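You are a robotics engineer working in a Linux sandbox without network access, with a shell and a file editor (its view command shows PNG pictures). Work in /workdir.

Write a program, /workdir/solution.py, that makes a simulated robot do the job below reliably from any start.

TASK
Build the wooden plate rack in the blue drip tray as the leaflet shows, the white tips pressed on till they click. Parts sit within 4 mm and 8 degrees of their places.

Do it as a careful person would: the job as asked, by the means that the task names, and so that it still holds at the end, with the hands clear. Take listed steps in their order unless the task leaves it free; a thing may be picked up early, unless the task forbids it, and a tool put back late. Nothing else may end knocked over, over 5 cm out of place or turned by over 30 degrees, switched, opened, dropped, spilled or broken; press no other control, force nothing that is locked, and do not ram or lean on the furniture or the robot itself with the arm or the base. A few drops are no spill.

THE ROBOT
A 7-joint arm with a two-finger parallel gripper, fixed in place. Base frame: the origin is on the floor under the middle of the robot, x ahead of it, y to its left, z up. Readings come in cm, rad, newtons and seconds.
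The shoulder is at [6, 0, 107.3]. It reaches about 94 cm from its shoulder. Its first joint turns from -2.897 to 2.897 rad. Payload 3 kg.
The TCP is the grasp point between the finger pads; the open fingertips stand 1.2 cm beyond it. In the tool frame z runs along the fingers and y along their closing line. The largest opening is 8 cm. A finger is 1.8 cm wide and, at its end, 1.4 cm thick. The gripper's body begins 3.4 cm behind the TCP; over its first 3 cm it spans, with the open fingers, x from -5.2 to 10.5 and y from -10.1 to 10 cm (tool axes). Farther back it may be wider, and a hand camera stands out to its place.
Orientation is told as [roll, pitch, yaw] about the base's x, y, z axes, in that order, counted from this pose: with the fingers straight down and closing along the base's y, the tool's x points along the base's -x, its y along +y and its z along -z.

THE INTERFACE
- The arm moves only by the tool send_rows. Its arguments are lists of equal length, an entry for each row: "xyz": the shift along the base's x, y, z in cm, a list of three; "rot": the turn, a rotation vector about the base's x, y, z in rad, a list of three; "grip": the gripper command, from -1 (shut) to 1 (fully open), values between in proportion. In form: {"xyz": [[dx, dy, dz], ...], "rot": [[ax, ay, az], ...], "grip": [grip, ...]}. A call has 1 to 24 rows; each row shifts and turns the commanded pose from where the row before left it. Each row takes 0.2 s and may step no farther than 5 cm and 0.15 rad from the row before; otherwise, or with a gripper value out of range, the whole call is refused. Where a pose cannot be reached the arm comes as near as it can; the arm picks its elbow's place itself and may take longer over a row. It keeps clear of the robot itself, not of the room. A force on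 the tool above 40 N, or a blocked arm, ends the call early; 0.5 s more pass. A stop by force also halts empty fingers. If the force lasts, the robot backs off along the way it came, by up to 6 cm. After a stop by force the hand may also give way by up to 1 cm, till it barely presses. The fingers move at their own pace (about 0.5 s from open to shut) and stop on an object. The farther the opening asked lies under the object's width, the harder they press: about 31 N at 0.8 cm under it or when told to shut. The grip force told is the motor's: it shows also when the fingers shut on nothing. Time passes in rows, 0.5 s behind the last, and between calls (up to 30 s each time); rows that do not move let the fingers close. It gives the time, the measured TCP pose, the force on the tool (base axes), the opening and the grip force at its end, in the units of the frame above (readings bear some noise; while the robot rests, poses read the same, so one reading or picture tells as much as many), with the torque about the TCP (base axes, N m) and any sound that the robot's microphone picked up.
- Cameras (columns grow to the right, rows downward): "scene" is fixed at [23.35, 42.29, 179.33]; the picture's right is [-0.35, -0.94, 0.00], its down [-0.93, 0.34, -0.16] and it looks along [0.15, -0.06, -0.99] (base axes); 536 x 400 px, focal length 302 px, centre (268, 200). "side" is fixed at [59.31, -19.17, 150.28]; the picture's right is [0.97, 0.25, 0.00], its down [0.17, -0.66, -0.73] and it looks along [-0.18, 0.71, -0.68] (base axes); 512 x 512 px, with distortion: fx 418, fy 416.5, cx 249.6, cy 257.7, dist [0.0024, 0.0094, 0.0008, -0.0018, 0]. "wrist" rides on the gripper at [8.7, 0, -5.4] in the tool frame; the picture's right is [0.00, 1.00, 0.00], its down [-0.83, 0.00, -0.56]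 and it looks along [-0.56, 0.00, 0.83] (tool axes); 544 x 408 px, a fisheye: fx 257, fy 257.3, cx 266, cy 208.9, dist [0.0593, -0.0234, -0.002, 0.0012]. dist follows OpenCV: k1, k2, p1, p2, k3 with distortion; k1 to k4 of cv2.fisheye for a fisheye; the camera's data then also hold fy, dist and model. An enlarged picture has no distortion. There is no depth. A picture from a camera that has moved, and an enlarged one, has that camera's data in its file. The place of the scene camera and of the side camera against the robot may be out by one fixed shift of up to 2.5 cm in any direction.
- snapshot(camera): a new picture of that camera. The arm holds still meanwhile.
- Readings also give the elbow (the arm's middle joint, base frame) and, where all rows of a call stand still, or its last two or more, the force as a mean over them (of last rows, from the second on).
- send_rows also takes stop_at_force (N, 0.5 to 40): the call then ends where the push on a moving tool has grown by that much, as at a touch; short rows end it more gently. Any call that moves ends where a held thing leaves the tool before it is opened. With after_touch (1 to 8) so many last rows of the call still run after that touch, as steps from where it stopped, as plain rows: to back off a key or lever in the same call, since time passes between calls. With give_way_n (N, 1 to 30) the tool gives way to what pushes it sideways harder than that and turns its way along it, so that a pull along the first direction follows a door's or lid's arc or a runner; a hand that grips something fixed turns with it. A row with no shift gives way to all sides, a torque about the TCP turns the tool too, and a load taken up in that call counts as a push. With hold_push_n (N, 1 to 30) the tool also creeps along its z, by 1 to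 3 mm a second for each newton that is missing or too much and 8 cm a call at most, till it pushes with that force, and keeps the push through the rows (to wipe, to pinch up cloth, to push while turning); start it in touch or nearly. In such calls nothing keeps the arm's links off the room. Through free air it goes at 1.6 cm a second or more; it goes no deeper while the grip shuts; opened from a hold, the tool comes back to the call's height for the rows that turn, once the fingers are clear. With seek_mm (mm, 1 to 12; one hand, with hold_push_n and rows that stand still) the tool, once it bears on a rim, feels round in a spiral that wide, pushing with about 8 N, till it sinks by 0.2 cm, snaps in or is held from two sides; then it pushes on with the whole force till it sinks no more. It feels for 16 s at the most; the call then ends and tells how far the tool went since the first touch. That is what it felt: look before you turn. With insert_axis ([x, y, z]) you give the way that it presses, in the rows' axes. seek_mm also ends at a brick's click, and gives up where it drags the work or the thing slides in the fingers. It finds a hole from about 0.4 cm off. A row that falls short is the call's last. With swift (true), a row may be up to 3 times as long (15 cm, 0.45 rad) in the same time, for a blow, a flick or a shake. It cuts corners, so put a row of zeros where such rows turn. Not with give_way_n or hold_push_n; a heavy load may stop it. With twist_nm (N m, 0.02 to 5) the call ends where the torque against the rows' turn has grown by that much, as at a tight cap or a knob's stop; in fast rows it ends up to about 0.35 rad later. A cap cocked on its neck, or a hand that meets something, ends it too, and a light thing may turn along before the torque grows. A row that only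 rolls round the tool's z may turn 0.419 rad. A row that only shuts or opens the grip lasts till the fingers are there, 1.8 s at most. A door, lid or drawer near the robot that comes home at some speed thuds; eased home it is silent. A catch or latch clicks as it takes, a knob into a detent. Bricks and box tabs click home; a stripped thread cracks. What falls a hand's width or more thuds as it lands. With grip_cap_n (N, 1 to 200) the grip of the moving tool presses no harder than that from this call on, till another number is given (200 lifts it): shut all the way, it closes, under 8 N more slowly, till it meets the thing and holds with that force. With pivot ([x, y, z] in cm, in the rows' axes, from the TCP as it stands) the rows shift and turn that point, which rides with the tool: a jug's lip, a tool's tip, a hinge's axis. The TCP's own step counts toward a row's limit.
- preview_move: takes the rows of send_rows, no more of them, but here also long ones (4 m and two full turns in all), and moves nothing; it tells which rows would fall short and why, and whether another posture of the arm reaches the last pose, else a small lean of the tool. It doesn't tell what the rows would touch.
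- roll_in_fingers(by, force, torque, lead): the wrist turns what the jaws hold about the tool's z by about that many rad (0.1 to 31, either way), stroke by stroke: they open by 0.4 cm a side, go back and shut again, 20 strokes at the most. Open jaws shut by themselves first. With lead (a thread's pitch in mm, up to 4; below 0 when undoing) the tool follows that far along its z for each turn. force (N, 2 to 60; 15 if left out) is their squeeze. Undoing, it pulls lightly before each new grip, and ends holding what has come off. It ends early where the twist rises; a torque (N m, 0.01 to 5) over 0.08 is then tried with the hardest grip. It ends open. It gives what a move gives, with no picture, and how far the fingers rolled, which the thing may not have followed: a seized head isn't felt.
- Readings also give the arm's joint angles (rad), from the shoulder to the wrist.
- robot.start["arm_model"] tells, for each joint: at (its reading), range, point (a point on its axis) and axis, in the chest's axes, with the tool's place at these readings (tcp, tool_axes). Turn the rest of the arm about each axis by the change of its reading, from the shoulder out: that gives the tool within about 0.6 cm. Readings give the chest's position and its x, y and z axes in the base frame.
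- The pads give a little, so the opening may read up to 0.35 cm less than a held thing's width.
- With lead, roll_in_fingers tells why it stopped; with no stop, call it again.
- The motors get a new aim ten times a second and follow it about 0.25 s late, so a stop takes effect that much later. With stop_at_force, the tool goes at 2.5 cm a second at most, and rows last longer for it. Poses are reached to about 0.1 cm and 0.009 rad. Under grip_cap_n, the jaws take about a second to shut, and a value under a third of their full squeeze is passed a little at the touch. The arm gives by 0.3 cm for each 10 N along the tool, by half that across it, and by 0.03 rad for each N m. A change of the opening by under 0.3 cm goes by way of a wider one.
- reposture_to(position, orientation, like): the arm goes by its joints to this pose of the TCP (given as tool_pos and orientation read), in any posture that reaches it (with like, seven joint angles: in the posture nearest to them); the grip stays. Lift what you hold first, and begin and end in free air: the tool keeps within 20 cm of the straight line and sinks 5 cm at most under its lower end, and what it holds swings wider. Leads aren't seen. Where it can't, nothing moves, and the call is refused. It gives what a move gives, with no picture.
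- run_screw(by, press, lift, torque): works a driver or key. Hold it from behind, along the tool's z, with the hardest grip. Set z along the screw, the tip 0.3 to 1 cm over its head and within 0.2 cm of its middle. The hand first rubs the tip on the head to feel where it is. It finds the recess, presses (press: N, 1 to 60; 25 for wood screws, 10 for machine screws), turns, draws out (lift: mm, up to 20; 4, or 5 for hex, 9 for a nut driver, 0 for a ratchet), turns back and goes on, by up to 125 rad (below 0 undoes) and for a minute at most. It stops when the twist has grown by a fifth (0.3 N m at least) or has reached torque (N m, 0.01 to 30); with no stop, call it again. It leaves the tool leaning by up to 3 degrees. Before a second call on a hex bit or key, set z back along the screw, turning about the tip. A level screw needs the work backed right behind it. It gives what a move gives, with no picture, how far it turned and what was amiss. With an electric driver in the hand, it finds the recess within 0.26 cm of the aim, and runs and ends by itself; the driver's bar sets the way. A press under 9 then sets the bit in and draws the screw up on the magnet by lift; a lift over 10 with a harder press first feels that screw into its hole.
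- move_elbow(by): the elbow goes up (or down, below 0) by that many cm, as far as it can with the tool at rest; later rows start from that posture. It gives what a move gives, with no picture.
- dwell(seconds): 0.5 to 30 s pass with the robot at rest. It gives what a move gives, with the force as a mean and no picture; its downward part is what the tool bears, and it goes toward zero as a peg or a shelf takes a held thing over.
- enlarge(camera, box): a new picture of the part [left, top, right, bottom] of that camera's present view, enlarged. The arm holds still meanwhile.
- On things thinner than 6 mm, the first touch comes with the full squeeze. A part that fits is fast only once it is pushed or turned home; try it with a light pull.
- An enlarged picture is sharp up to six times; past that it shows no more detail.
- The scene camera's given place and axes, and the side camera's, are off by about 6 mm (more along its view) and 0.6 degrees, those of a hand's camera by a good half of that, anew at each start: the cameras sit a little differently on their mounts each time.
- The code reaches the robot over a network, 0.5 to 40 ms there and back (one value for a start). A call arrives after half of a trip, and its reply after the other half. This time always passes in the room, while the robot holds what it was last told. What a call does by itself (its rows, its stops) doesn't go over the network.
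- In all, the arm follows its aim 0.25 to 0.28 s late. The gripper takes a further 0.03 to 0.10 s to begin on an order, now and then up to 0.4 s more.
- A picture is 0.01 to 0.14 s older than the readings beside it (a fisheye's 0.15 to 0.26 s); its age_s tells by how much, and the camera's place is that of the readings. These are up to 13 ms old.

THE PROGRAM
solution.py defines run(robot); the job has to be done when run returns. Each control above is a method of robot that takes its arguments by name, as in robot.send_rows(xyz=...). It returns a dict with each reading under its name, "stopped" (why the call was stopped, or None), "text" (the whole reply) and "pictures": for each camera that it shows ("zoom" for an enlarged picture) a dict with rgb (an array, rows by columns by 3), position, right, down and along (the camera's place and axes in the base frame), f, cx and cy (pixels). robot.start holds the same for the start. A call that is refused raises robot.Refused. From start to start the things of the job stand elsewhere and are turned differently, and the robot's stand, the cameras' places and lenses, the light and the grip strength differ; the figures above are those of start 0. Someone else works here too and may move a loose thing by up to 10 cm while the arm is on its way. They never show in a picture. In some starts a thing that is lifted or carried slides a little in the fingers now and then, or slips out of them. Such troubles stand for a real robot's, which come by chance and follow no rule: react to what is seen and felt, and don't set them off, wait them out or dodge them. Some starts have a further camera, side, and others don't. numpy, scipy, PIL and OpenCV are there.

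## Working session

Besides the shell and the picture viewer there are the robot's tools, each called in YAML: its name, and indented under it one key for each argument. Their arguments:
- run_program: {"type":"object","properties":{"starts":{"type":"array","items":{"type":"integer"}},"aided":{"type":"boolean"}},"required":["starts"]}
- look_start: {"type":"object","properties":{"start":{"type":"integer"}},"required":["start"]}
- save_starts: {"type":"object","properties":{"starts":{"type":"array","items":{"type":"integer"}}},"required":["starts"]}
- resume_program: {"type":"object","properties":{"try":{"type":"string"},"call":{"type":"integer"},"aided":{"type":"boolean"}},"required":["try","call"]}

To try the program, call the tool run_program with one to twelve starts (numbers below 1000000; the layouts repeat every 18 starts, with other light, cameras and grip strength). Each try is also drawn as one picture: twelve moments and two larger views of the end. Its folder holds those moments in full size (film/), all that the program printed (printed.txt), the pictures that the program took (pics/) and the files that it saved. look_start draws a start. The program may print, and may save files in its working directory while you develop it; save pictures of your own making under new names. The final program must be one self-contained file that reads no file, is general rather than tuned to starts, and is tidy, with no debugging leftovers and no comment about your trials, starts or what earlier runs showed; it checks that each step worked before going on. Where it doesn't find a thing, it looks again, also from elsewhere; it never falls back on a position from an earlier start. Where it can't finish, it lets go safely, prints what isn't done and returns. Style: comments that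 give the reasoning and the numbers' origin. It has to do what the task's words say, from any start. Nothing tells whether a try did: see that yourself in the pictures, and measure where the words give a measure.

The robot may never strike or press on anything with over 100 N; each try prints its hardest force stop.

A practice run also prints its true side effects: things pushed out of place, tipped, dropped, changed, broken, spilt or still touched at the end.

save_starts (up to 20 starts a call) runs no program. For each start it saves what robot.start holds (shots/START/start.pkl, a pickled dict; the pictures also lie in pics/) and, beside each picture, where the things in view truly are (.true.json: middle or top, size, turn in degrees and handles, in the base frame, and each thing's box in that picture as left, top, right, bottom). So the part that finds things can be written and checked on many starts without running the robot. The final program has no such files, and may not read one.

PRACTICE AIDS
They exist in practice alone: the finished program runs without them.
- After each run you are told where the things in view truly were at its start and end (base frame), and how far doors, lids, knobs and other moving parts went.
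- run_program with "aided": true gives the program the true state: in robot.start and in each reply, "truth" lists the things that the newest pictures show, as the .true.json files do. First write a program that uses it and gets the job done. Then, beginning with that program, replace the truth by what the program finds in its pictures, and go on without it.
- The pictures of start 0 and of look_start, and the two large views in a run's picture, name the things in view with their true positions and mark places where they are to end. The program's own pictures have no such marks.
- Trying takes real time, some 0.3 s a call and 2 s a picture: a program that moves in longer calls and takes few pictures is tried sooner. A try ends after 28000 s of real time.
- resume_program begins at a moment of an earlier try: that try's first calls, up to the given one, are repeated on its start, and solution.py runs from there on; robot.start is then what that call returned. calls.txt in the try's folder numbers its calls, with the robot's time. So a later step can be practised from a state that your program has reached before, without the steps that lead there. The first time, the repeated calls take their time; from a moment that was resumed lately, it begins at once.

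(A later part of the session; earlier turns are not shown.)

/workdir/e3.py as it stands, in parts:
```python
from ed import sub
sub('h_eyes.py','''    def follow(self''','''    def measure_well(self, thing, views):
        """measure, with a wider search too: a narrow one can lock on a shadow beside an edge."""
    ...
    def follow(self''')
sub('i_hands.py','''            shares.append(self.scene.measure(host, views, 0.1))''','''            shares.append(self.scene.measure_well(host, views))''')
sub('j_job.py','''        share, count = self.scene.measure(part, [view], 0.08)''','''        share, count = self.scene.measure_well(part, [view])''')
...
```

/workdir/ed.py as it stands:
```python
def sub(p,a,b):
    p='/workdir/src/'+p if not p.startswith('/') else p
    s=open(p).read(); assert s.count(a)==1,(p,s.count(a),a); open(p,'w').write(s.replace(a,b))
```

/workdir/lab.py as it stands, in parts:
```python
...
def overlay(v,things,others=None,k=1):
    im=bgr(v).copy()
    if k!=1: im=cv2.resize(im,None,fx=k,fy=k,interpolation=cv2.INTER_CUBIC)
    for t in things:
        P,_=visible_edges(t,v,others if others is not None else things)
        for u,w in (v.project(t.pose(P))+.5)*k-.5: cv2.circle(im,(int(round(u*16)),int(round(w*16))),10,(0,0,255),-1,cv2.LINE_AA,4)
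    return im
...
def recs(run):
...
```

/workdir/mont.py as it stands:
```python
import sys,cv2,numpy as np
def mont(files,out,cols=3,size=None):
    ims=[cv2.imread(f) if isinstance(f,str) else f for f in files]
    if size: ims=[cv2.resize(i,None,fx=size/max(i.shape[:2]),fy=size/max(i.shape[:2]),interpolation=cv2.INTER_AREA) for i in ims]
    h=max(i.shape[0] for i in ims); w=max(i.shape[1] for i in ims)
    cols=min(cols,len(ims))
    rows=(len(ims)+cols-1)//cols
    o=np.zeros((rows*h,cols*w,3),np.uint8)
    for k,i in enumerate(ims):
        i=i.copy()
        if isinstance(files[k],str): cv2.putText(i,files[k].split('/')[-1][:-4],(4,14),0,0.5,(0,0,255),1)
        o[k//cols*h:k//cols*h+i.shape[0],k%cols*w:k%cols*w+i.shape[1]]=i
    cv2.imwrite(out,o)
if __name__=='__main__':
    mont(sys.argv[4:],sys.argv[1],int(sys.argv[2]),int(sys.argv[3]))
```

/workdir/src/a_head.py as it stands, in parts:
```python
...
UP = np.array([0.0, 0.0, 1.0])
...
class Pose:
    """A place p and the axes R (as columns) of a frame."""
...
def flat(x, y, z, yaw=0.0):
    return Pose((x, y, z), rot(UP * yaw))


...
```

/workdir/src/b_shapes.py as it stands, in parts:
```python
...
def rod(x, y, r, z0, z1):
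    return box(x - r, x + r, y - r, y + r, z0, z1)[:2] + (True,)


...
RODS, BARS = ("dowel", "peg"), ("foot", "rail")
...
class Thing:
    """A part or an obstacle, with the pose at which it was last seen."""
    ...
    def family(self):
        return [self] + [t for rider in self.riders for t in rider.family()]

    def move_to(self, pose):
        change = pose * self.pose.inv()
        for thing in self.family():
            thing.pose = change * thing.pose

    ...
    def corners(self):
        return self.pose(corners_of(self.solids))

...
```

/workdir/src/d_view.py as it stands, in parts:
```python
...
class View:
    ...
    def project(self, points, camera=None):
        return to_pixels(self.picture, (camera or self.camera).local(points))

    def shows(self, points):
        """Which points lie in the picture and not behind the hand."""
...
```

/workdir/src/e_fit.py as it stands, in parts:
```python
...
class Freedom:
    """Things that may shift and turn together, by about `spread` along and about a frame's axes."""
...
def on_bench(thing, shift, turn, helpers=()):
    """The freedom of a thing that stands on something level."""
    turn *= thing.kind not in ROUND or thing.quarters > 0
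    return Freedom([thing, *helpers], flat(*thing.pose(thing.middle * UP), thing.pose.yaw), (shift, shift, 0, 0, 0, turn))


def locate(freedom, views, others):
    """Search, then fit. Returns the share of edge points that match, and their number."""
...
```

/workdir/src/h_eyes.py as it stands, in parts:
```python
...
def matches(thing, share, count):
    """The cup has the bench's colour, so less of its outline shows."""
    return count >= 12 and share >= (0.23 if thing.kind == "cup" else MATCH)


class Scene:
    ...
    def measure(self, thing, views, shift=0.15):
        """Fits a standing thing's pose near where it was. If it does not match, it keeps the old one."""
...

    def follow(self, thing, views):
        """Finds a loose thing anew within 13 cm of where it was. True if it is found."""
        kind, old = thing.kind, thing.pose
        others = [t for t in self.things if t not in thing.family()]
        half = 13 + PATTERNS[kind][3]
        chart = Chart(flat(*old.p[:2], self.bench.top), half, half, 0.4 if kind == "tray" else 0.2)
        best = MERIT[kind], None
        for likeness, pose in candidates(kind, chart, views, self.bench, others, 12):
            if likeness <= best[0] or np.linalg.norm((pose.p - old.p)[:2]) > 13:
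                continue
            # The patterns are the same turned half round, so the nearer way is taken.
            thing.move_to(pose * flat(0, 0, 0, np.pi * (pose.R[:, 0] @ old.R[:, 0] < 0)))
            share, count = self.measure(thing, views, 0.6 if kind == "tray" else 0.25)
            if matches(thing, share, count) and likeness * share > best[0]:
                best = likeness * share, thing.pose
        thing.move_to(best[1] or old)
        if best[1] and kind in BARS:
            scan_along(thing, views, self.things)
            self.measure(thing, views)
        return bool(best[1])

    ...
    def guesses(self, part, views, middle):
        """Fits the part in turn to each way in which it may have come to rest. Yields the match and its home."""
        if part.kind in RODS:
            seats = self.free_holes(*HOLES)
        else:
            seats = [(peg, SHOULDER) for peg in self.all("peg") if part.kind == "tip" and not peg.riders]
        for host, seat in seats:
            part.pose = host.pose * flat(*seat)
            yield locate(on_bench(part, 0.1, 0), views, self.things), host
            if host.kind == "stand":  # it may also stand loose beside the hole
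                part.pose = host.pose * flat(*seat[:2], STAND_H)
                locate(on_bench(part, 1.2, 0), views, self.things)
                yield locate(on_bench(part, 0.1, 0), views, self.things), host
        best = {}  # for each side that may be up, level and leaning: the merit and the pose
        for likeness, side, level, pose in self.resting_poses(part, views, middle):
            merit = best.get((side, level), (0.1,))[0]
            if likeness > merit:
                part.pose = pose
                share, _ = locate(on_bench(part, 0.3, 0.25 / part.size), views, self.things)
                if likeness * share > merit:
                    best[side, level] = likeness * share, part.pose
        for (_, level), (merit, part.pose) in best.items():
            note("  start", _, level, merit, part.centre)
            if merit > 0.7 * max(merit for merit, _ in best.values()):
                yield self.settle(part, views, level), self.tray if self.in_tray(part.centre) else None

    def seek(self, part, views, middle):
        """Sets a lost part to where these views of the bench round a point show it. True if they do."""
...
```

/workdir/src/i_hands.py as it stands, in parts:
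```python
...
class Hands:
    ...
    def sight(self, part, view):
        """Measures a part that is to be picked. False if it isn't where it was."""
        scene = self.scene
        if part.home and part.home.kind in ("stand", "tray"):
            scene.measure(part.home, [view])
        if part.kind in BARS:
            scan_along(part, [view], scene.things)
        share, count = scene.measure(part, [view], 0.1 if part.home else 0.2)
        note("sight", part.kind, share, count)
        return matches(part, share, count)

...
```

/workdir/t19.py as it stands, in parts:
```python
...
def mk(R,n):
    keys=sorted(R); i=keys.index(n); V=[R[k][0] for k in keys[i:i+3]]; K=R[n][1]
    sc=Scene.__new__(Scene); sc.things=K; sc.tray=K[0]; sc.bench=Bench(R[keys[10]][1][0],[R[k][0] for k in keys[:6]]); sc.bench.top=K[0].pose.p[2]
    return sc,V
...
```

View /workdir/m.png

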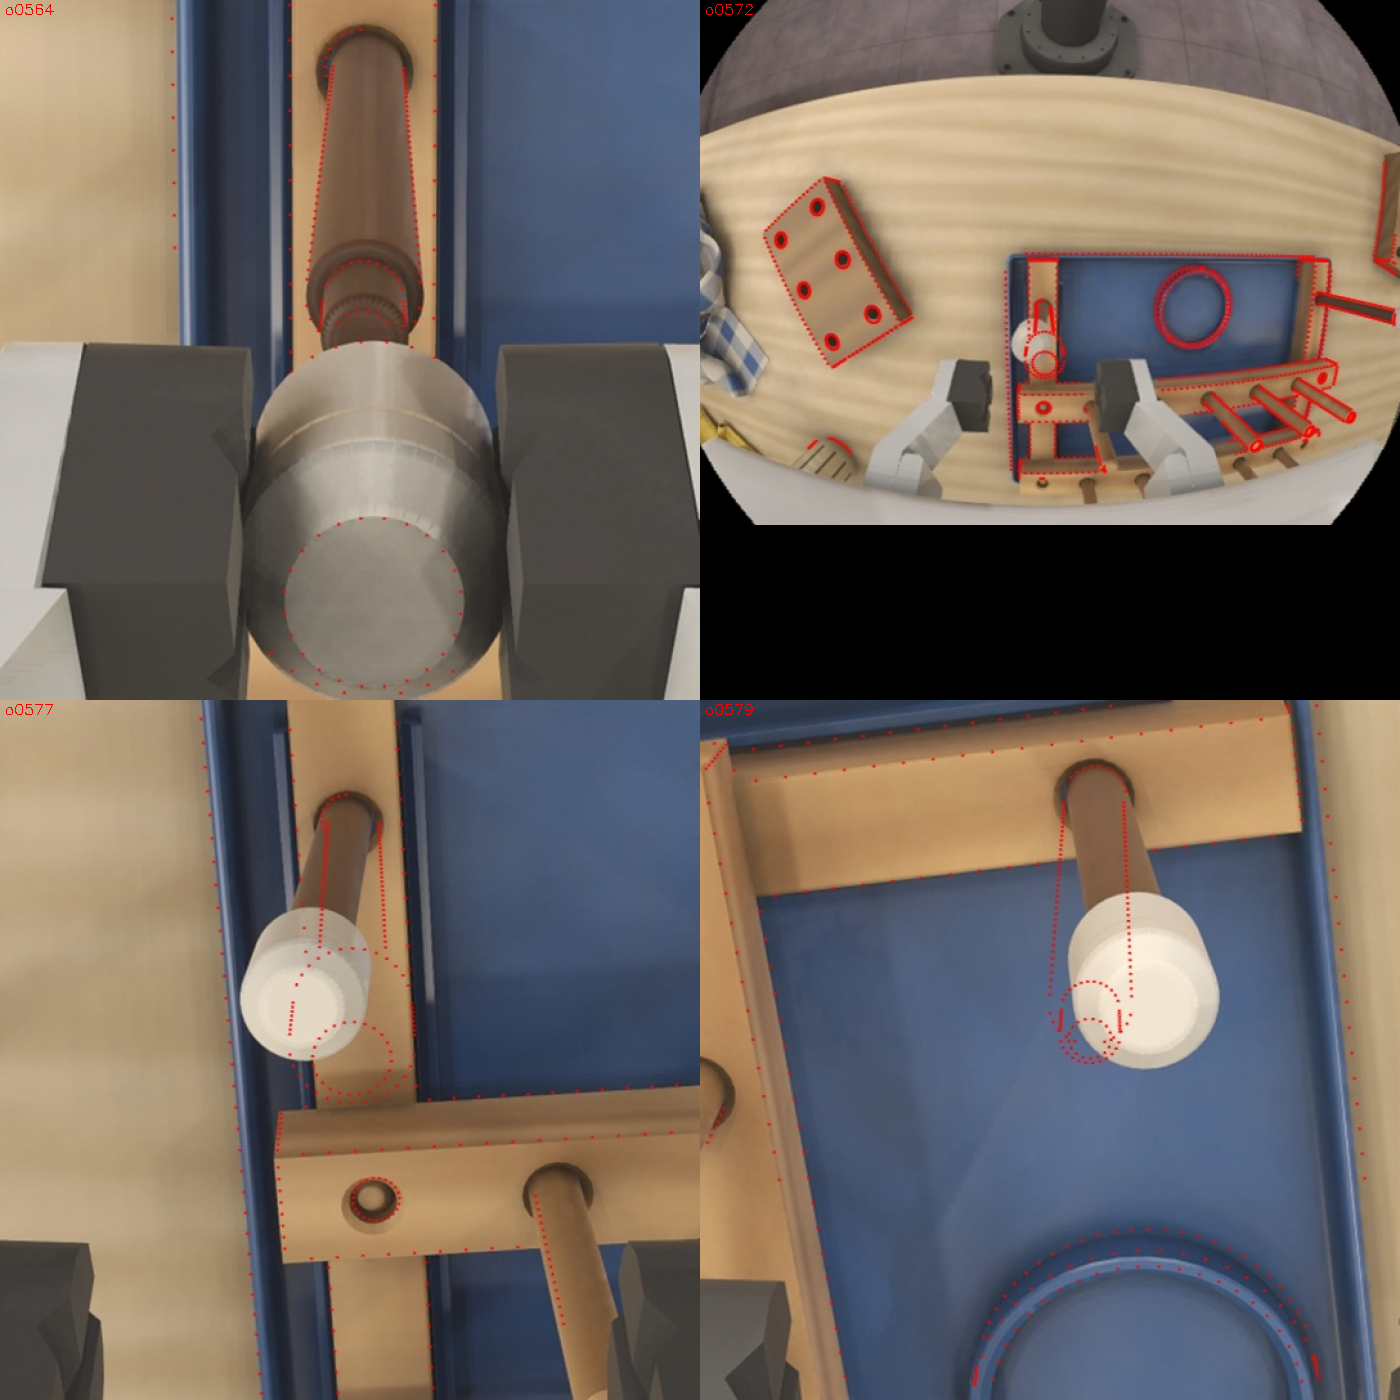

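```bash
cd /workdir && awk '/front rail/{f=1} f' runs/022_start77/notes.txt | cut -c1-220 | head -70; ls runs/022_start77/o01*.jpg | tr '\n' ' '
```

```text
 68 ===== front rail 177.00
 70 scan rail 51.43 17.37
 70 sight rail 0.74 268.00
 70 pick rail [0.000 0.000 1.55] [0.000 0.000 0.000] 3.40 26.44 1.45
 74 scan rail 48.40 24.05
 74 sight rail 0.77 240.00
 74 near [-0.020 0.031 0.000] 0.00
 78 grip 2.18 32.10 (1.00 0.30 0.40) [0.082 -0.038 -0.099]
 79 DROP rail 2 0.00
 80 TROUBLE the rail has slipped out of the fingers
 89   start 0 True 0.75 [37.41 42.94 75.00]
 89 scan rail 188.37 46.41
 89 guess 0.76 1049.00 0 [37.41 42.94 75.00] [0.000 0.000 1.00]
 89   start 1 True 0.48 [37.33 42.89 75.10]
 89   start 2 True 0.78 [37.40 42.96 75.00]
 89 scan rail 66.57 -11.76
 89 guess 0.79 674.00 2 [37.40 42.96 75.00] [0.000 0.000 -1.00]
 89   start 3 True 0.42 [37.31 42.87 75.10]
 89   start 0 False 0.44 [37.42 42.91 75.70]
 89   start 1 False 0.36 [37.24 42.99 75.80]
 89   start 2 False 0.50 [37.40 42.94 75.70]
 89   start 3 False 0.39 [37.13 42.91 75.80]
 96   start 0 True 0.70 [37.39 42.97 75.00]
 96 scan rail 250.56 94.40
 96 guess 0.72 1049.00 0 [37.39 42.97 75.00] [0.000 0.000 1.00]
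 96   start 1 True 0.38 [37.35 42.87 75.10]
 96   start 2 True 0.70 [37.39 42.98 75.00]
 96 scan rail 88.02 4.74
 96 guess 0.72 674.00 2 [37.39 42.98 75.00] [-0.000 0.000 -1.00]
 96   start 3 True 0.32 [37.33 42.85 75.10]
 96   start 0 False 0.40 [37.42 42.94 75.70]
 96   start 1 False 0.33 [37.39 42.85 75.80]
 96   start 2 False 0.46 [37.42 42.95 75.70]
 96   start 3 False 0.33 [37.12 42.94 75.80]
 96 recovered rail 0 [37.39 42.97 75.00] [0.000 0.000 1.00]
 98 scan rail 49.13 18.53
 98 sight rail 0.77 263.00
 98 pick rail [0.000 0.000 1.55] [0.000 0.000 0.000] 3.40 26.09 1.45
102 scan rail -18.01 -22.89
102 sight rail 0.17 244.00
102 TROUBLE the rail is no longer where it was
105 scan rail 70.35 26.50
105 scan rail 70.34 26.73
105 sight rail 0.74 374.00
105 TROUBLE there is no way to take the rail
108 scan rail 53.43 17.93
108 sight rail 0.80 267.00
108 pick rail [0.000 0.000 1.55] [0.000 0.000 0.000] 4.00 31.33 1.29
112 scan rail 50.47 25.93
112 sight rail 0.78 244.00
112 near [0.027 -0.014 0.000] 0.00
116 grip 2.22 31.40 (0.50 -1.60 1.20) [-0.091 0.087 0.011]
118 host foot (0.76 91.00) [0.046 0.012 0.000] [-0.000 0.000 -0.002]
118 host foot (0.73 105.00) [-0.005 0.015 -0.000] [0.000 0.000 -0.001]
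121 seat rail ((0.80 [-0.030 -0.048 -0.000] 0.00) (0.80 [-0.030 -0.048 -0.000] 0.00)) 150.00
121 host foot (0.89 14.00) [0.012 0.027 0.000] [-0.000 0.000 -0.001]
121 host foot (0.72 36.00) [-0.002 -0.003 -0.000] [0.000 0.000 -0.000]
123 mouth [-0.040 -0.034 -0.020] [-0.000 0.001 -0.002] (-0.20 0.40 0.70)
124 down 10 [0.035 0.072 -0.020] (-1.00 -1.00 0.80) [-0.007 -0.002 -0.001]
127 after rail 0.70 260.00 [0.003 -0.085 0.000] -0.00
127 ===== back rail 335.40
127 shift (0.24 [0.000 0.000 0.000])
127 TROUBLE there is no way to take the rail
128 shift (0.24 [0.000 0.000 0.000])
128 TROUBLE there is no way to take the rail
129 shift (0.24 [0.000 0.000 0.000])
129 TROUBLE there is no way to take the rail
130 shift (0.24 [0.000 0.000 0.000])
130 TROUBLE there is no way to take the rail
131 shift (0.24 [0.000 0.000 0.000])
runs/022_start77/o0102.jpg runs/022_start77/o0105.jpg runs/022_start77/o0108.jpg runs/022_start77/o0112.jpg runs/022_start77/o0118.jpg runs/022_start77/o0121.jpg runs/022_start77/o0127.jpg runs/022_start77/o0136.jpg runs/022_start77/o0138.jpg runs/022_start77/o0140.jpg 
```

```bash
cd /workdir && python3 mont.py m.png 2 700 runs/022_start77/o0098.jpg runs/022_start77/o0105.jpg runs/022_start77/o0138.jpg runs/022_start77/o0140.jpg
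```

```text
(no output)
```

View /workdir/m.png

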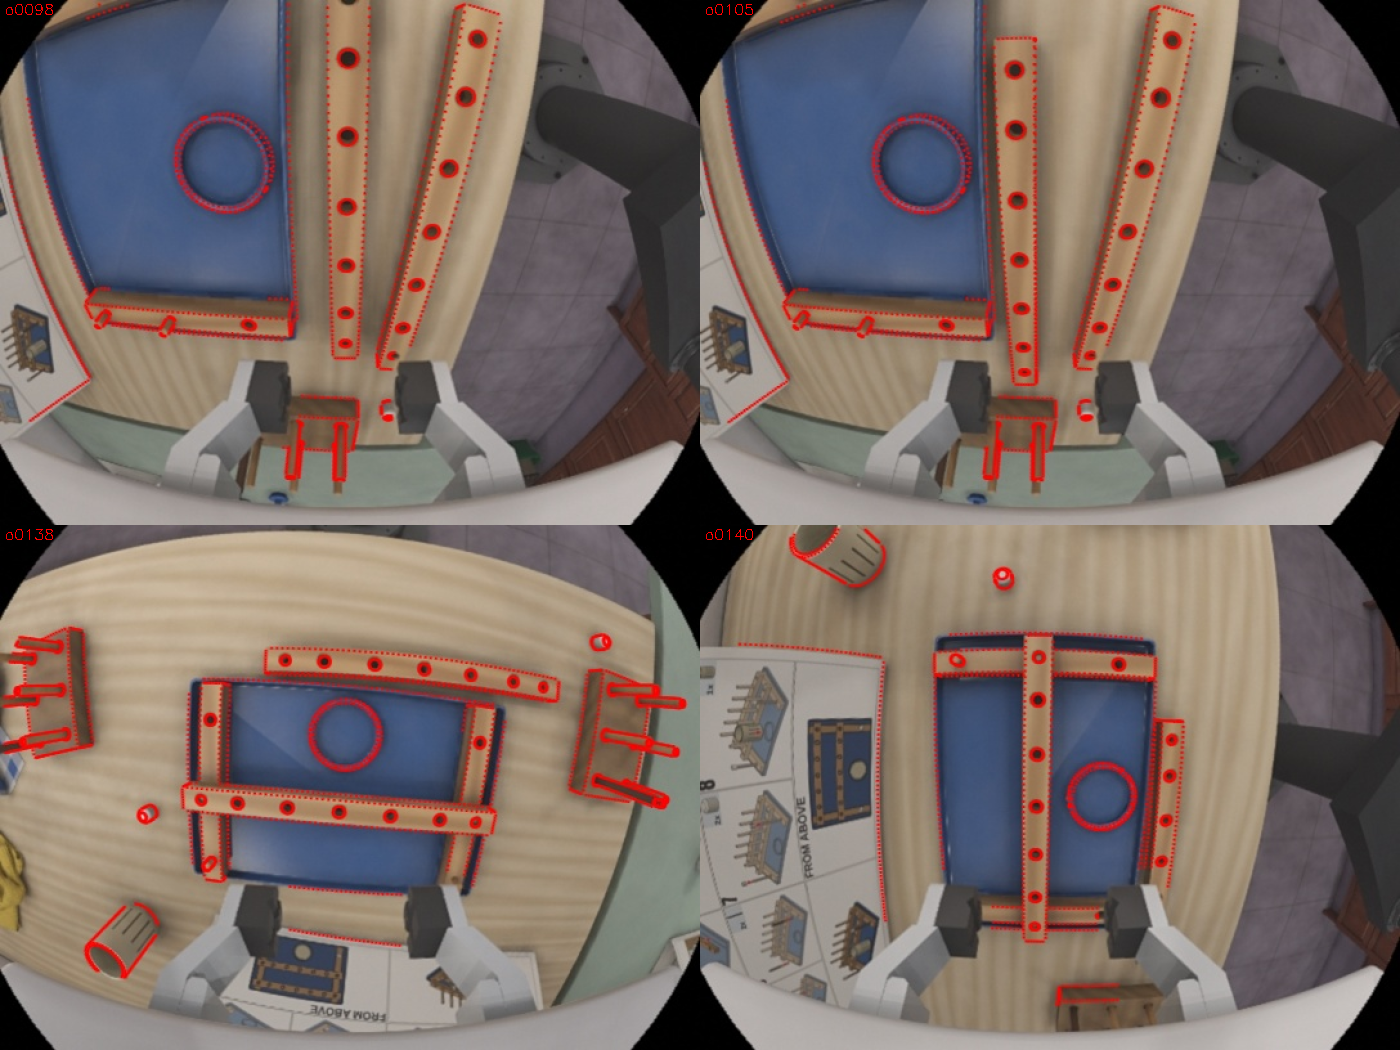

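```bash
cd /workdir && cat ed.py lab.py t19.py t20.py; for s in 74 75 79; do echo "--- $s"; grep -n "=====\|TROUBLE\|DROP\|recovered\|GIVENUP" runs/022_start$s/notes.txt | cut -c1-150 | awk '/dowel 1 of the back/{f=1} f' | head -48; done
```

```text
def sub(p,a,b):
    p='/workdir/src/'+p if not p.startswith('/') else p
    s=open(p).read(); assert s.count(a)==1,(p,s.count(a),a); open(p,'w').write(s.replace(a,b))
import pickle,json,sys,glob,time
exec(''.join(open(f).read() for f in sorted(glob.glob('/workdir/src/*.py'))))
from mont import mont
def truth(s):
    th={}
    for f in glob.glob(f'/workdir/shots/{s%18}/pics/*.true.json'):
        for t in json.load(open(f))['things']: th[(t['name'],tuple(t['centre']))]=t
    return list(th.values())
def load(s,run='009'):
    log,w,p,o=pickle.load(open(glob.glob(f'/workdir/runs/{"009" if s<9 else "010"}_start{s}/log.pkl')[0],'rb'))
    m=Mount(hand_pose(p,o[2],o[1],o[0]),w)
    return m,[View(pic,m,tcp,width) for pic,tcp,width in log]
def bgr(v): return np.ascontiguousarray(v.picture['rgb'][:,:,::-1])
np.set_printoptions(precision=3,suppress=True,linewidth=200)
def overlay(v,things,others=None,k=1):
    im=bgr(v).copy()
    if k!=1: im=cv2.resize(im,None,fx=k,fy=k,interpolation=cv2.INTER_CUBIC)
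    for t in things:
        P,_=visible_edges(t,v,others if others is not None else things)
        for u,w in (v.project(t.pose(P))+.5)*k-.5: cv2.circle(im,(int(round(u*16)),int(round(w*16))),10,(0,0,255),-1,cv2.LINE_AA,4)
    return im
def true_things(s):
    o=[]
    for t in truth(s):
        k=t['name'].split()[-1]
        o.append(Thing(k,flat(*t['centre'][:2],t['foot_top_z'][0],np.radians(t['yaw']))))
    return o
def calibrated(s):
    m,V=load(s); T=true_things(s); tray=[t for t in T if t.kind=='tray'][0]
    fit([Freedom([tray],tray.pose,(1,1,1,0,0,.03))],V[:3]+V[3::2],[],m,(0.6,.4,.3,.15,.08))
    R=[t for t in T if t.kind=='rail']
    for t in R: t.pose=t.pose.raised(tray.pose.p[2]-74)
    fit([Freedom(R+[tray],tray.pose,(0,0,1,0,0,0))]+[on_bench(t,1,.05) for t in R+[tray]],V[4::2],T,m,(.2,.12,.08,.04,.03,.03))
    m.doubt=.2
    return m,V,tray
def recs(run):
    out={}
    for n,pic,p,op,(a,b,c,d),T,h in pickle.load(open(glob.glob(f'/workdir/runs/{run}/recs.pkl')[0],'rb')):
        m=Mount.__new__(Mount); m.told=Pose(a,b); m.true=Pose(c,d); m.doubt=.2
        K=[Thing(k,Pose(q,R)) for k,q,R,_ in T]
        for t,x in zip(K,T):
            if x[3]>=0: t.settle_on(K[x[3]])
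        out[n]=(View(pic,m,p,op),K,K[h] if h>=0 else None)
    return out
from lab import *
VERB=len(sys.argv)>1
def note(*a):
    if VERB and a[0]!='scan' and (a[0]!='guess' or a[1]>.3): print(*[np.round(x,2) if not isinstance(x,(str,bool)) else x for x in a])
import lab; lab.note=note
def mk(R,n):
    keys=sorted(R); i=keys.index(n); V=[R[k][0] for k in keys[i:i+3]]; K=R[n][1]
    sc=Scene.__new__(Scene); sc.things=K; sc.tray=K[0]; sc.bench=Bench(R[keys[10]][1][0],[R[k][0] for k in keys[:6]]); sc.bench.top=K[0].pose.p[2]
    return sc,V
if __name__=='__main__':
  ims=[]
  for run,L in (('019_start52',[(60,'foot')]),('019_start61',[(131,'dowel')]),('018_start38',[(37,'foot')]),('018_start43',[(108,'rail')]),
    ('017_start8',[(141,'dowel'),(159,'dowel'),(177,'dowel'),(215,'dowel'),(234,'dowel'),(252,'dowel'),(272,'dowel'),(291,'dowel'),(333,'peg'),(351,'peg')])):
    R=recs(run); extra=[]
    for n,kind in L:
        sc,V=mk(R,n); c=V[0].camera; mid=c.p-c.R[:,2]*(c.p[2]-sc.bench.top)/c.R[2,2]
        sc.things+=extra
        part=Thing(kind,Pose()); t0=time.time(); ok=sc.seek(part,V,mid)
        print(run,n,ok,part.quarters,part.centre,part.pose.R[2],round(time.time()-t0))
        if ok: extra.append(part)
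        v=max(V,key=lambda v:v.shows(part.corners()).sum()); im=overlay(v,[part] if ok else [],sc.things,2); u=np.clip(v.project(part.centre if ok else mid)*2,190,(1088-190,816-190)).astype(int)
        ims.append(im[u[1]-190:u[1]+190,u[0]-190:u[0]+190])
  mont(ims,'/tmp/m.png',5)
from lab import *
import lab,t19
from t19 import mk
def note(*a): print('   ',*[np.round(x,2) if not isinstance(x,(str,bool)) else x for x in a]) if a[0] in('spot',) else 0
lab.note=note
class Rb:
    class Refused(Exception): pass
def job_for(run,n,kind):
    s=int(run.split('start')[1]); rb=Rb(); rb.start=pickle.load(open(f'shots/{s%18}/start.pkl','rb')); job=Job(rb)
    R=recs(run); sc0,V=mk(R,n); sc=job.scene; sc.things=sc0.things; sc.tray=sc0.tray; sc.ring=sc.things[1]; sc.bench=sc0.bench; keys=sorted(R)
    sc.bench.chart.frame.p[2]=sc.bench.top
    sc.bench.map([R[k][0] for k in keys[:6]],R[keys[12]][1])
    c=V[0].camera; mid=c.p-c.R[:,2]*(c.p[2]-sc.bench.top)/c.R[2,2]
    part=Thing(kind,Pose()); ok=sc.seek(part,V,mid); sc.things.append(part)
    job.places=lay_out(sc.tray)
    for p in job.places:
        for t in sc.all(p.kind):
            if all(h is not None for h in p.hosts) and np.linalg.norm(t.pose.p-p.pose().p)<1.5: p.part=t
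    return job,part,ok
if __name__=='__main__':
  for run,n,kind in [('019_start52',60,'foot'),('019_start61',131,'dowel')]+[('017_start8',n,'dowel') for n in (141,159,177,252,272,291)]:
    job,part,ok=job_for(run,n,kind); place=[p for p in job.places if p.kind==kind and not p.part][0]
    t0=time.time(); a=job.plan(part,part.pose); b=job.plan(part,part.pose,place.pose())
    f=lambda r:(round(r[0],1),np.round(hand_angles(r[2]),2),np.round(r[1].pose.p,1),r[3]) if r[1] else None
    print(run,n,ok,part.quarters,part.centre,place.name,'\n  take',f(a),'\n  once',f(b),round(time.time()-t0,1))
    if kind in BARS: print('  roll',job.plan_roll(part,part.pose)[0])
    if a[1] and not b[1]:
        t0=time.time()
        try:
            s=job.find_spot(part,place.pose(),None); print('  spot',s.hosts and 'hole',s.pose().p,round(time.time()-t0,1))
            part.pose=s.pose(); print('  then',f(job.plan(part,part.pose,place.pose())))
        except Trouble as e: print(e)
--- 74
146:171 ===== dowel 1 of the back rail 466.40
158:193 ===== dowel 2 of the back rail 505.10
170:214 ===== dowel 3 of the back rail 540.90
183:237 ===== dowel 4 of the back rail 582.10
195:260 ===== dowel 5 of the back rail 620.20
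207:283 ===== dowel 1 of the front rail 657.00
220:305 ===== dowel 2 of the front rail 695.50
232:327 ===== dowel 3 of the front rail 734.30
238:337 DROP dowel 4 0.01
239:338 TROUBLE the dowel has slipped out of the fingers
375:401 ===== dowel 4 of the front rail 884.60
453:423 recovered dowel 1 [24.14 77.17 74.51] [0.000 1.00 0.000]
465:445 ===== dowel 5 of the front rail 970.30
466:445 TROUBLE there is no way to take the dowel
467:446 TROUBLE there is no way to take the dowel
468:447 TROUBLE there is no way to take the dowel
469:448 TROUBLE there is no way to take the dowel
470:449 TROUBLE there is no way to take the dowel
471:450 TROUBLE there is no way to take the dowel
472:450 GIVENUP dowel 5 of the front rail
473:450 ===== left peg 998.40
485:471 ===== right peg 1040.30
498:492 ===== left tip 1077.70
511:513 ===== right tip 1109.80
524:535 ===== cup 1142.80
--- 75
183:192 ===== dowel 1 of the back rail 546.70
195:211 ===== dowel 2 of the back rail 581.90
207:230 ===== dowel 3 of the back rail 615.50
213:240 DROP dowel 4 0.00
214:241 TROUBLE the dowel has slipped out of the fingers
255:256 recovered dowel 1 [26.04 64.83 77.11] [0.000 1.00 0.003]
266:281 TROUBLE the dowel is not in its hole
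365:335 ===== dowel 4 of the back rail 827.30
457:364 recovered dowel 0 [23.57 57.53 78.86] [0.000 0.000 1.00]
470:385 ===== dowel 5 of the back rail 932.40
476:395 DROP dowel 2 0.00
477:396 TROUBLE the dowel has slipped out of the fingers
579:435 DROP dowel 3 0.01
580:436 TROUBLE the dowel has slipped out of the fingers
822:526 ===== dowel 1 of the front rail 1226.50
904:547 recovered dowel 0 [26.02 61.76 78.86] [0.000 0.000 1.00]
1039:610 TROUBLE the dowel is not in its hole
1120:632 recovered dowel 0 [23.62 57.51 78.86] [0.000 0.000 1.00]
1254:695 TROUBLE the dowel is not in its hole
1470:754 recovered dowel 1 [31.85 65.66 77.20] [-0.000 1.00 0.000]
1476:765 TROUBLE the fingers did not close on the dowel
1556:788 recovered dowel 0 [23.61 57.51 78.86] [0.000 0.000 1.00]
1562:799 TROUBLE the fingers did not close on the dowel
1568:809 TROUBLE the fingers did not close on the dowel
1574:821 TROUBLE the fingers did not close on the dowel
1575:821 GIVENUP dowel 1 of the front rail
1576:821 ===== dowel 2 of the front rail 1837.40
1578:831 TROUBLE the stand is not to be seen
1580:841 TROUBLE the stand is not to be seen
1582:851 TROUBLE the stand is not to be seen
1584:861 TROUBLE the stand is not to be seen
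1586:871 TROUBLE the stand is not to be seen
1588:881 TROUBLE the stand is not to be seen
1589:881 GIVENUP dowel 2 of the front rail
1590:881 ===== dowel 3 of the front rail 1953.70
1592:890 TROUBLE the stand is not to be seen
1594:900 TROUBLE the stand is not to be seen
1596:910 TROUBLE the stand is not to be seen
1598:920 TROUBLE the stand is not to be seen
1600:930 TROUBLE the stand is not to be seen
1604:947 TROUBLE the stand is not to be seen
1605:947 GIVENUP dowel 3 of the front rail
1606:947 ===== dowel 4 of the front rail 2079.90
1608:956 TROUBLE the stand is not to be seen
1612:973 TROUBLE the stand is not to be seen
1614:983 TROUBLE the stand is not to be seen
1616:993 TROUBLE the stand is not to be seen
1618:1003 TROUBLE the stand is not to be seen
--- 79
178:182 ===== dowel 1 of the back rail 545.70
190:202 ===== dowel 2 of the back rail 580.60
203:226 ===== dowel 3 of the back rail 622.60
215:247 ===== dowel 4 of the back rail 658.50
221:256 DROP dowel 4 0.01
222:257 TROUBLE the dowel has slipped out of the fingers
282:280 recovered dowel 1 [56.13 43.56 74.05] [0.000 1.00 -0.030]
294:299 ===== dowel 5 of the back rail 761.40
306:320 ===== dowel 1 of the front rail 799.10
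312:330 DROP dowel 2 0.00
313:331 TROUBLE the dowel has slipped out of the fingers
387:354 recovered dowel 0 [56.46 40.50 78.79] [0.000 0.000 1.00]
399:374 ===== dowel 2 of the front rail 906.30
412:399 ===== dowel 3 of the front rail 948.10
425:423 ===== dowel 4 of the front rail 989.20
437:444 ===== dowel 5 of the front rail 1027.50
438:444 TROUBLE there is no way to take the dowel
439:445 TROUBLE there is no way to take the dowel
442:448 TROUBLE the dowel is not where it lay
547:479 TROUBLE no dowel is left in sight
652:510 TROUBLE no dowel is left in sight
757:541 TROUBLE no dowel is left in sight
758:541 GIVENUP dowel 5 of the front rail
759:541 ===== left peg 1269.40
765:550 DROP peg 3 0.02
766:551 TROUBLE the peg has slipped out of the fingers
833:566 recovered peg 1 [64.43 31.72 77.13] [-0.000 -1.00 -0.000]
845:585 ===== right peg 1364.30
846:585 TROUBLE there is no way to take the peg
847:586 TROUBLE there is no way to take the peg
848:587 TROUBLE there is no way to take the peg
849:588 TROUBLE there is no way to take the peg
850:589 TROUBLE there is no way to take the peg
851:590 TROUBLE there is no way to take the peg
```

```bash
cd /workdir && ls runs/022_start74/o034*.jpg runs/022_start74/o041*.jpg runs/022_start74/o042*.jpg runs/022_start75/o02[4-8]*.jpg | tr '\n' ' '; sed -n 236,275p runs/022_start75/notes.txt | cut -c1-200 | grep -v "start\|guess"
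```

```text
runs/022_start74/o0343.jpg runs/022_start74/o0345.jpg runs/022_start74/o0347.jpg runs/022_start74/o0412.jpg runs/022_start74/o0414.jpg runs/022_start74/o0416.jpg runs/022_start74/o0419.jpg runs/022_start74/o0421.jpg runs/022_start74/o0423.jpg runs/022_start74/o0425.jpg runs/022_start74/o0428.jpg runs/022_start75/o0245.jpg runs/022_start75/o0247.jpg runs/022_start75/o0249.jpg runs/022_start75/o0252.jpg runs/022_start75/o0254.jpg runs/022_start75/o0256.jpg runs/022_start75/o0258.jpg runs/022_start75/o0261.jpg runs/022_start75/o0263.jpg runs/022_start75/o0266.jpg runs/022_start75/o0268.jpg runs/022_start75/o0271.jpg runs/022_start75/o0273.jpg runs/022_start75/o0276.jpg runs/022_start75/o0278.jpg runs/022_start75/o0281.jpg runs/022_start75/o0285.jpg runs/022_start75/o0287.jpg runs/022_start75/o0289.jpg 256 recovered dowel 1 [26.04 64.83 77.11] [0.000 1.00 0.003]
258 sight dowel 0.18 83.00
261 followed stand [28.30 60.46 74.01]
263 sight dowel 0.18 83.00
266 followed stand [28.31 60.47 74.01]
268 sight dowel 0.17 83.00
271 followed stand [28.32 60.46 74.01]
273 sight dowel 0.16 83.00
276 followed stand [28.31 60.46 74.01]
278 sight dowel 0.18 83.00
281 followed stand [28.31 60.44 74.01]
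281 TROUBLE the dowel is not in its hole
```

```bash
cd /workdir && python3 mont.py m.png 3 540 runs/022_start74/o0345.jpg runs/022_start74/o0421.jpg runs/022_start74/o0423.jpg runs/022_start75/o0247.jpg runs/022_start75/o0254.jpg runs/022_start75/o0256.jpg runs/022_start79/o0276.jpg runs/022_start79/o0278.jpg runs/022_start79/o0566.jpg
```

```text
(no output)
```

View /workdir/m.png

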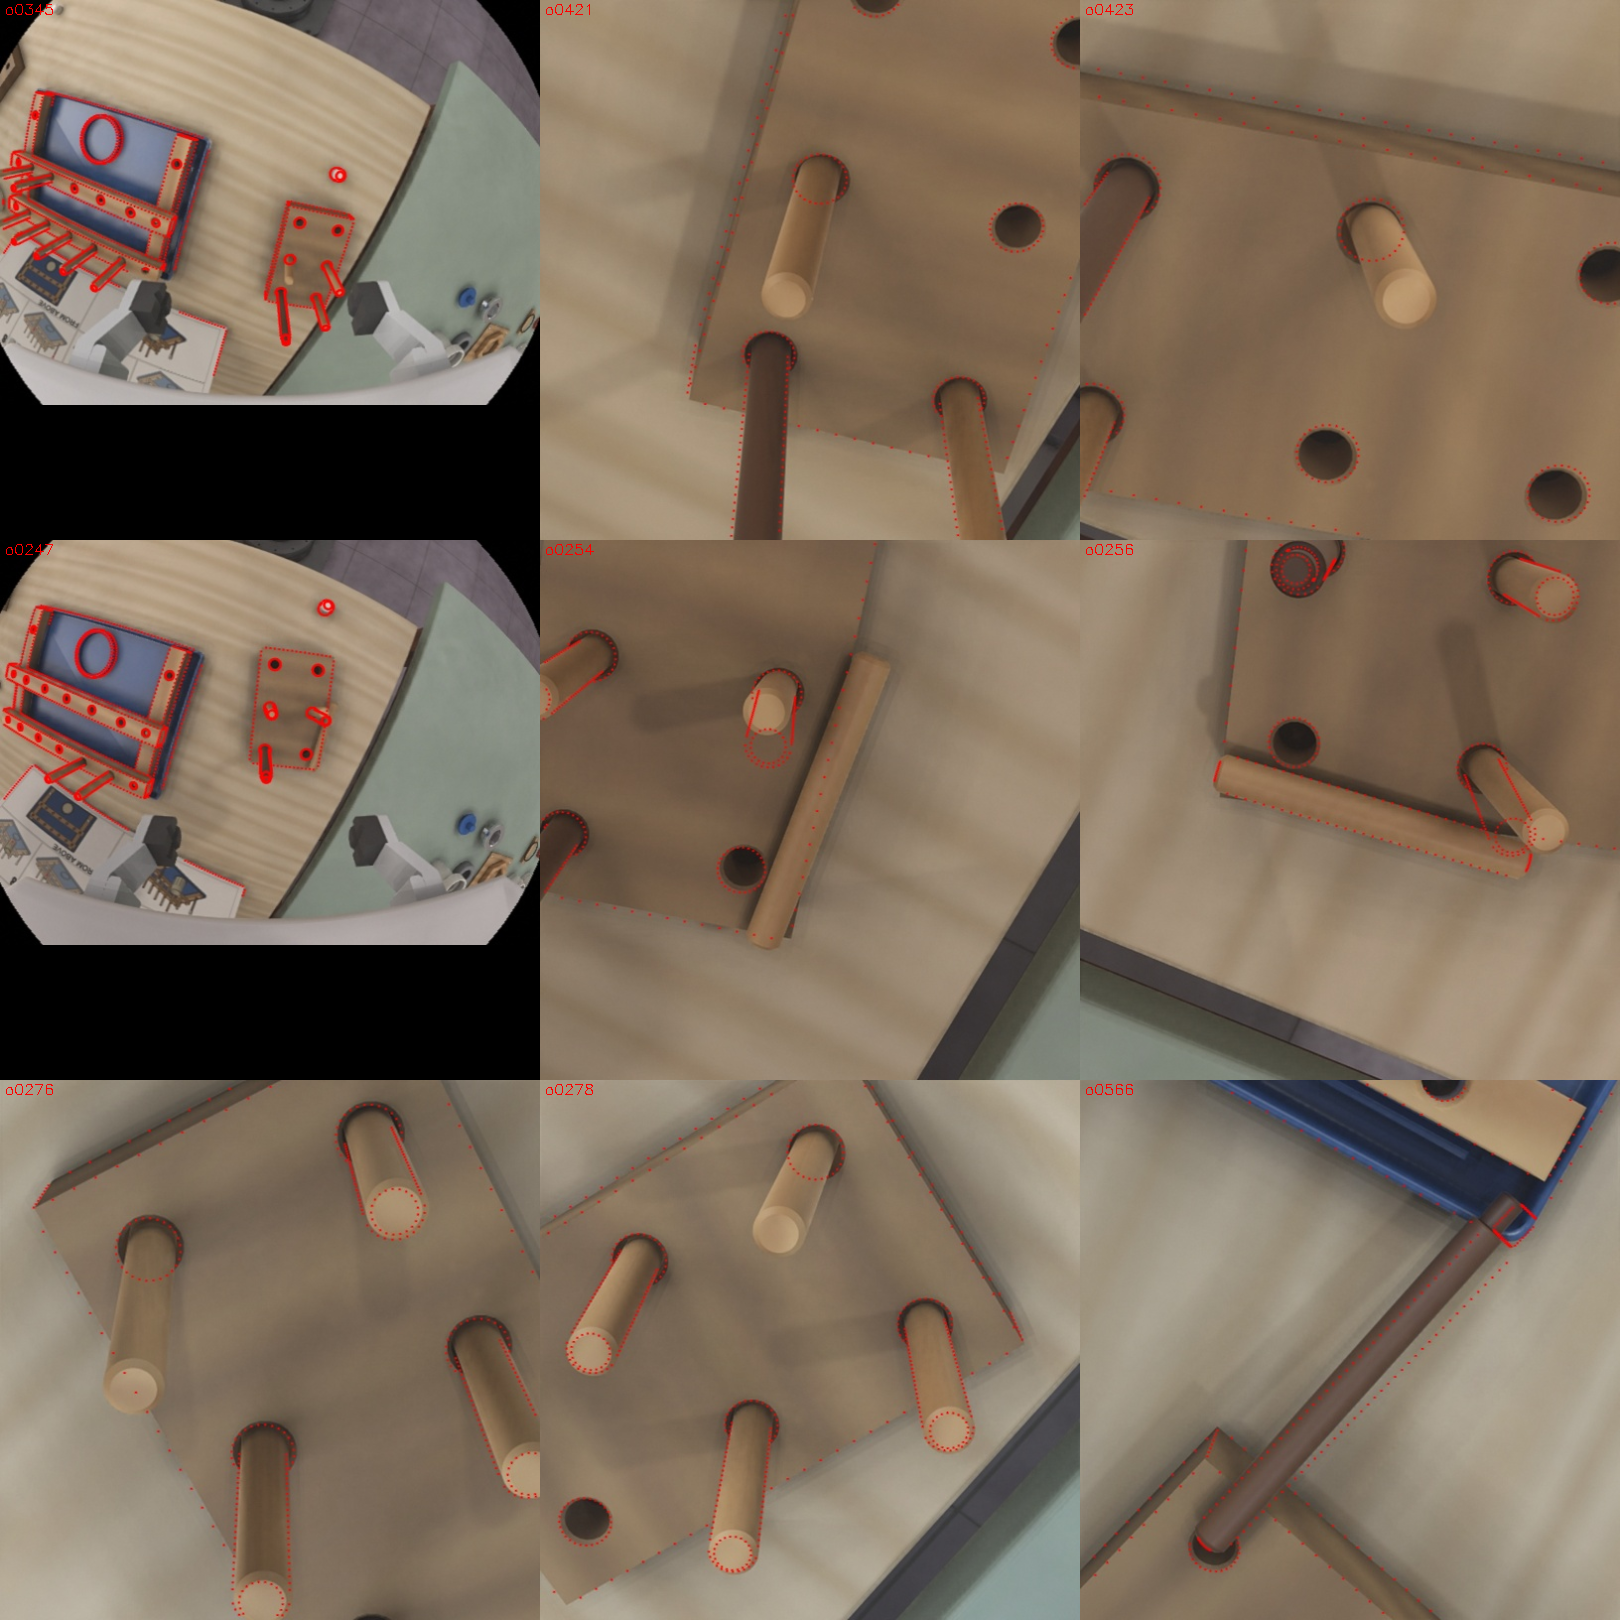

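```bash
cd /workdir && mkdir -p old/src5 && cp src/*.py old/src5/ && cat > e_.py <<'EOF'
from ed import sub
sub('h_eyes.py','''    def follow(self, thing, views):
''','''    def measure_rod(self, rod, views):
        """measure for a rod in a hole. If that matches poorly, it may lean: by 0.16 rad at most, in a stand."""
        start = rod.pose
        straight, pose = self.measure(rod, views, 0.1), rod.pose
        if straight[0] < 0.55:
            rod.move_to(start)
            freedom = Freedom(rod.family(), Pose(start(UP)), (0.05, 0.05, 0, 0.08, 0.08, 0))
            leaning = locate(freedom, views, self.things)
            note("lean", straight[0], leaning, rod.pose.R[:2, 2])
            if leaning[0] > straight[0] + 0.08 and matches(rod, *leaning):
                return leaning
            rod.move_to(pose)
        return straight

    def follow(self, thing, views):
''')
sub('h_eyes.py','''            yield locate(on_bench(part, 0.1, 0), views, self.things), host
            if host.kind == "stand":''','''            yield (self.measure_rod if part.kind in RODS else self.measure_well)(part, views), host
            if host.kind == "stand":''')
sub('i_hands.py','''        share, count = scene.measure(part, [view], 0.1 if part.home else 0.2)
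''','''        if part.kind in RODS and not part.quarters:
            share, count = scene.measure_rod(part, [view])
        else:
            share, count = scene.measure(part, [view], 0.1 if part.home else 0.2)
''')
EOF
python3 e_.py
cat > t22.py <<'EOF'
from lab import *
import lab,t19
from t19 import mk
def note(*a):
    if a[0]!='scan' and (a[0]!='guess' or a[1]>.4) and (a[0]!='lean' or a[2][0]>.4) and a[0]!='  start': print('    ',*[np.round(x,2) if not isinstance(x,(str,bool)) else x for x in a])
lab.note=note
ims=[]
for run,L in (('022_start74',[(343,'dowel'),(419,'dowel')]),('022_start75',[(245,'dowel'),(252,'dowel'),(285,'dowel')]),('022_start79',[(262,'dowel'),(276,'dowel'),(336,'dowel'),(555,'peg'),(562,'peg')])):
    R=recs(run)
    for n,kind in L:
        n=min(k for k in R if k>=n-1)
        sc,V=mk(R,n); c=V[0].camera; mid=c.p-c.R[:,2]*(c.p[2]-sc.bench.top)/c.R[2,2]
        part=Thing(kind,Pose()); t0=time.time(); ok=sc.seek(part,V,mid)
        print(run,n,ok,part.quarters,part.centre,part.pose.R[2],round(time.time()-t0))
        v=max(V,key=lambda v:v.shows(part.corners()).sum()); im=overlay(v,[part] if ok else [],sc.things,2)
        if v.picture.get('model')=='fisheye':
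            u=np.clip(v.project(part.centre if ok else mid)*2,190,(1088-190,816-190)).astype(int); im=im[u[1]-190:u[1]+190,u[0]-190:u[0]+190]
        ims.append(cv2.resize(im,(380,380),interpolation=cv2.INTER_AREA))
mont(ims,'/tmp/m.png',5)
EOF
OMP_NUM_THREADS=1 python3 t22.py
```

```text
Traceback (most recent call last):
  File "/workdir/t22.py", line 9, in <module>
    R=recs(run)
  File "/workdir/lab.py", line 40, in recs
    K=[Thing(k,Pose(q,R)) for k,q,R,_ in T]
       ~~~~~^^^^^^^^^^^^^
  File "<string>", line 306, in __init__
KeyError: 'stray'
```

```bash
cd /workdir && echo "for D in (SOLIDS,CIRCLES,CHAMFERS): D['stray']=D['dowel']" >> lab.py && OMP_NUM_THREADS=1 python3 t22.py
```

```text
     lean 0.19 [  0.56 246.  ] [ 0.05 -0.1 ]
     guess 0.56 246.0 0 [29.84 71.69 78.85] [-0.1   0.06  0.99]
     guess 0.77 9.0 1 [24.02 68.41 75.2 ] [0.   0.99 0.17]
022_start74 343 True 0 [29.841 71.688 78.845] [-0.099  0.058  0.993] 3
     lean 0.26 [  0.61 246.  ] [ 0.07 -0.1 ]
     guess 0.61 246.0 0 [29.72 71.73 78.85] [-0.11  0.05  0.99]
022_start74 419 True 0 [29.719 71.735 78.853] [-0.11   0.045  0.993] 3
     guess 0.68 259.0 1 [26.05 64.84 77.2 ] [-0.  1.  0.]
     guess 0.76 49.0 1 [25.72 64.36 74.89] [-0.    0.99  0.16]
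022_start75 245 True 1 [26.054 64.841 77.205] [-0.  1.  0.] 3
     guess 0.81 260.0 1 [26.04 64.83 77.11] [0. 1. 0.]
     guess 0.6 157.0 1 [25.81 64.86 76.39] [ 0.    0.96 -0.27]
022_start75 252 True 1 [26.039 64.832 77.111] [0.    1.    0.003] 3
     lean 0.32 [  0.58 246.  ] [-0.01 -0.08]
     guess 0.58 246.0 0 [26.09 61.4  78.85] [-0.03  0.08  1.  ]
     guess 0.97 8.0 1 [25.33 55.15 74.5 ] [0. 1. 0.]
     guess 0.87 12.0 1 [27.02 57.81 75.2 ] [ 0.    0.99 -0.16]
022_start75 285 True 0 [26.086 61.403 78.85 ] [-0.026  0.076  0.997] 3
     lean 0.35 [  0.62 246.  ] [ 0.08 -0.04]
     guess 0.62 246.0 0 [56.73 40.38 78.77] [0.01 0.09 1.  ]
     lean 0.31 [ 0.44 85.  ] [ 0.06 -0.02]
     guess 0.44 85.0 0 [71.23  6.24 81.27] [0.01 0.06 1.  ]
     guess 0.45 118.0 1 [67.78 38.89 75.83] [-0.    0.94  0.33]
022_start79 261 True 0 [56.733 40.376 78.774] [0.013 0.085 0.996] 4
     lean 0.29 [  0.85 246.  ] [ 0.09 -0.04]
     guess 0.85 246.0 0 [56.72 40.38 78.77] [0.01 0.1  1.  ]
     guess 0.73 12.0 1 [59.37 42.34 75.12] [-0.    0.99 -0.16]
022_start79 276 True 0 [56.722 40.381 78.773] [0.013 0.097 0.995] 3
     lean 0.27 [  0.56 246.  ] [ 0.06 -0.1 ]
     guess 0.56 246.0 0 [ 55.25 -15.66  78.77] [-0.09 -0.07  0.99]
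     guess 0.94 12.0 1 [ 51.16 -17.44  74.43] [0. 1. 0.]
022_start79 336 True 0 [ 55.246 -15.665  78.774] [-0.09  -0.075  0.993] 3
     guess 0.55 233.0 1 [64.89 31.58 74.43] [-0.  1.  0.]
     guess 0.53 271.0 1 [64.36 30.05 74.43] [ 0. -1. -0.]
     guess 0.57 280.0 1 [64.42 30.69 75.31] [-0.    1.   -0.09]
     guess 0.51 278.0 1 [64.01 29.79 75.81] [ 0.   -0.97 -0.26]
022_start79 555 True 1 [64.42  30.69  75.308] [-0.     0.996 -0.091] 7
     guess 0.58 420.0 1 [64.43 31.69 77.13] [-0.  1.  0.]
     guess 0.68 468.0 1 [64.43 31.72 77.13] [-0. -1. -0.]
     guess 0.53 282.0 1 [64.32 30.7  75.89] [-0.    0.97 -0.24]
     guess 0.56 317.0 1 [64.57 31.65 76.37] [-0.   -0.94 -0.34]
022_start79 562 True 1 [64.435 31.717 77.131] [-0. -1. -0.] 6
```

```bash
cd /workdir && cat > t23.py <<'EOF'
from lab import *
import lab,t19
from t19 import mk
def note(*a): pass
lab.note=note
R=recs('022_start79'); sc,V=mk(R,562); c=V[0].camera; mid=c.p-c.R[:,2]*(c.p[2]-sc.bench.top)/c.R[2,2]
part=Thing('peg',Pose()); ok=sc.seek(part,V,mid); ims=[overlay(v,[part],sc.things) for v in V]
pose=part.pose
axis, turn = pose.R[:, part.solids[0][1].argmax()], 0.4 / part.size
frame = flat(*part.centre, np.arctan2(axis[1], axis[0]))
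for spread in ((0.1, 0.2, 0.5, 0, turn, 0), (0.2, 0.2, 0.2, 0.1 * (part.kind in BARS), turn / 4, turn / 2),(0.2, 0.2, 0.3, 0, turn / 2, turn / 2),(0.3, 0.2, 0.3, 0, turn / 2, turn / 2)):
    freedom = Freedom([part], frame, spread)
    free, frame = locate(freedom, V, sc.things), freedom.frame
    print(free,part.centre,part.pose.R[:,2])
ims+=[overlay(v,[part],sc.things) for v in V]
mont([cv2.resize(i,(520,520)) for i in ims],'/tmp/m.png',3)
EOF
OMP_NUM_THREADS=1 python3 t23.py; cp /tmp/m.png m.png
```

```text
(np.float64(0.7173616263367086), np.float64(436.0)) [64.518 31.699 76.688] [-0.332 -0.943 -0.005]
(np.float64(0.742651781748575), np.float64(453.0)) [64.521 31.696 76.663] [-0.328 -0.944 -0.014]
(np.float64(0.7341827331864661), np.float64(436.0)) [64.523 31.698 76.655] [-0.328 -0.945 -0.016]
(np.float64(0.7348913632146676), np.float64(436.0)) [64.524 31.698 76.649] [-0.328 -0.945 -0.017]
```

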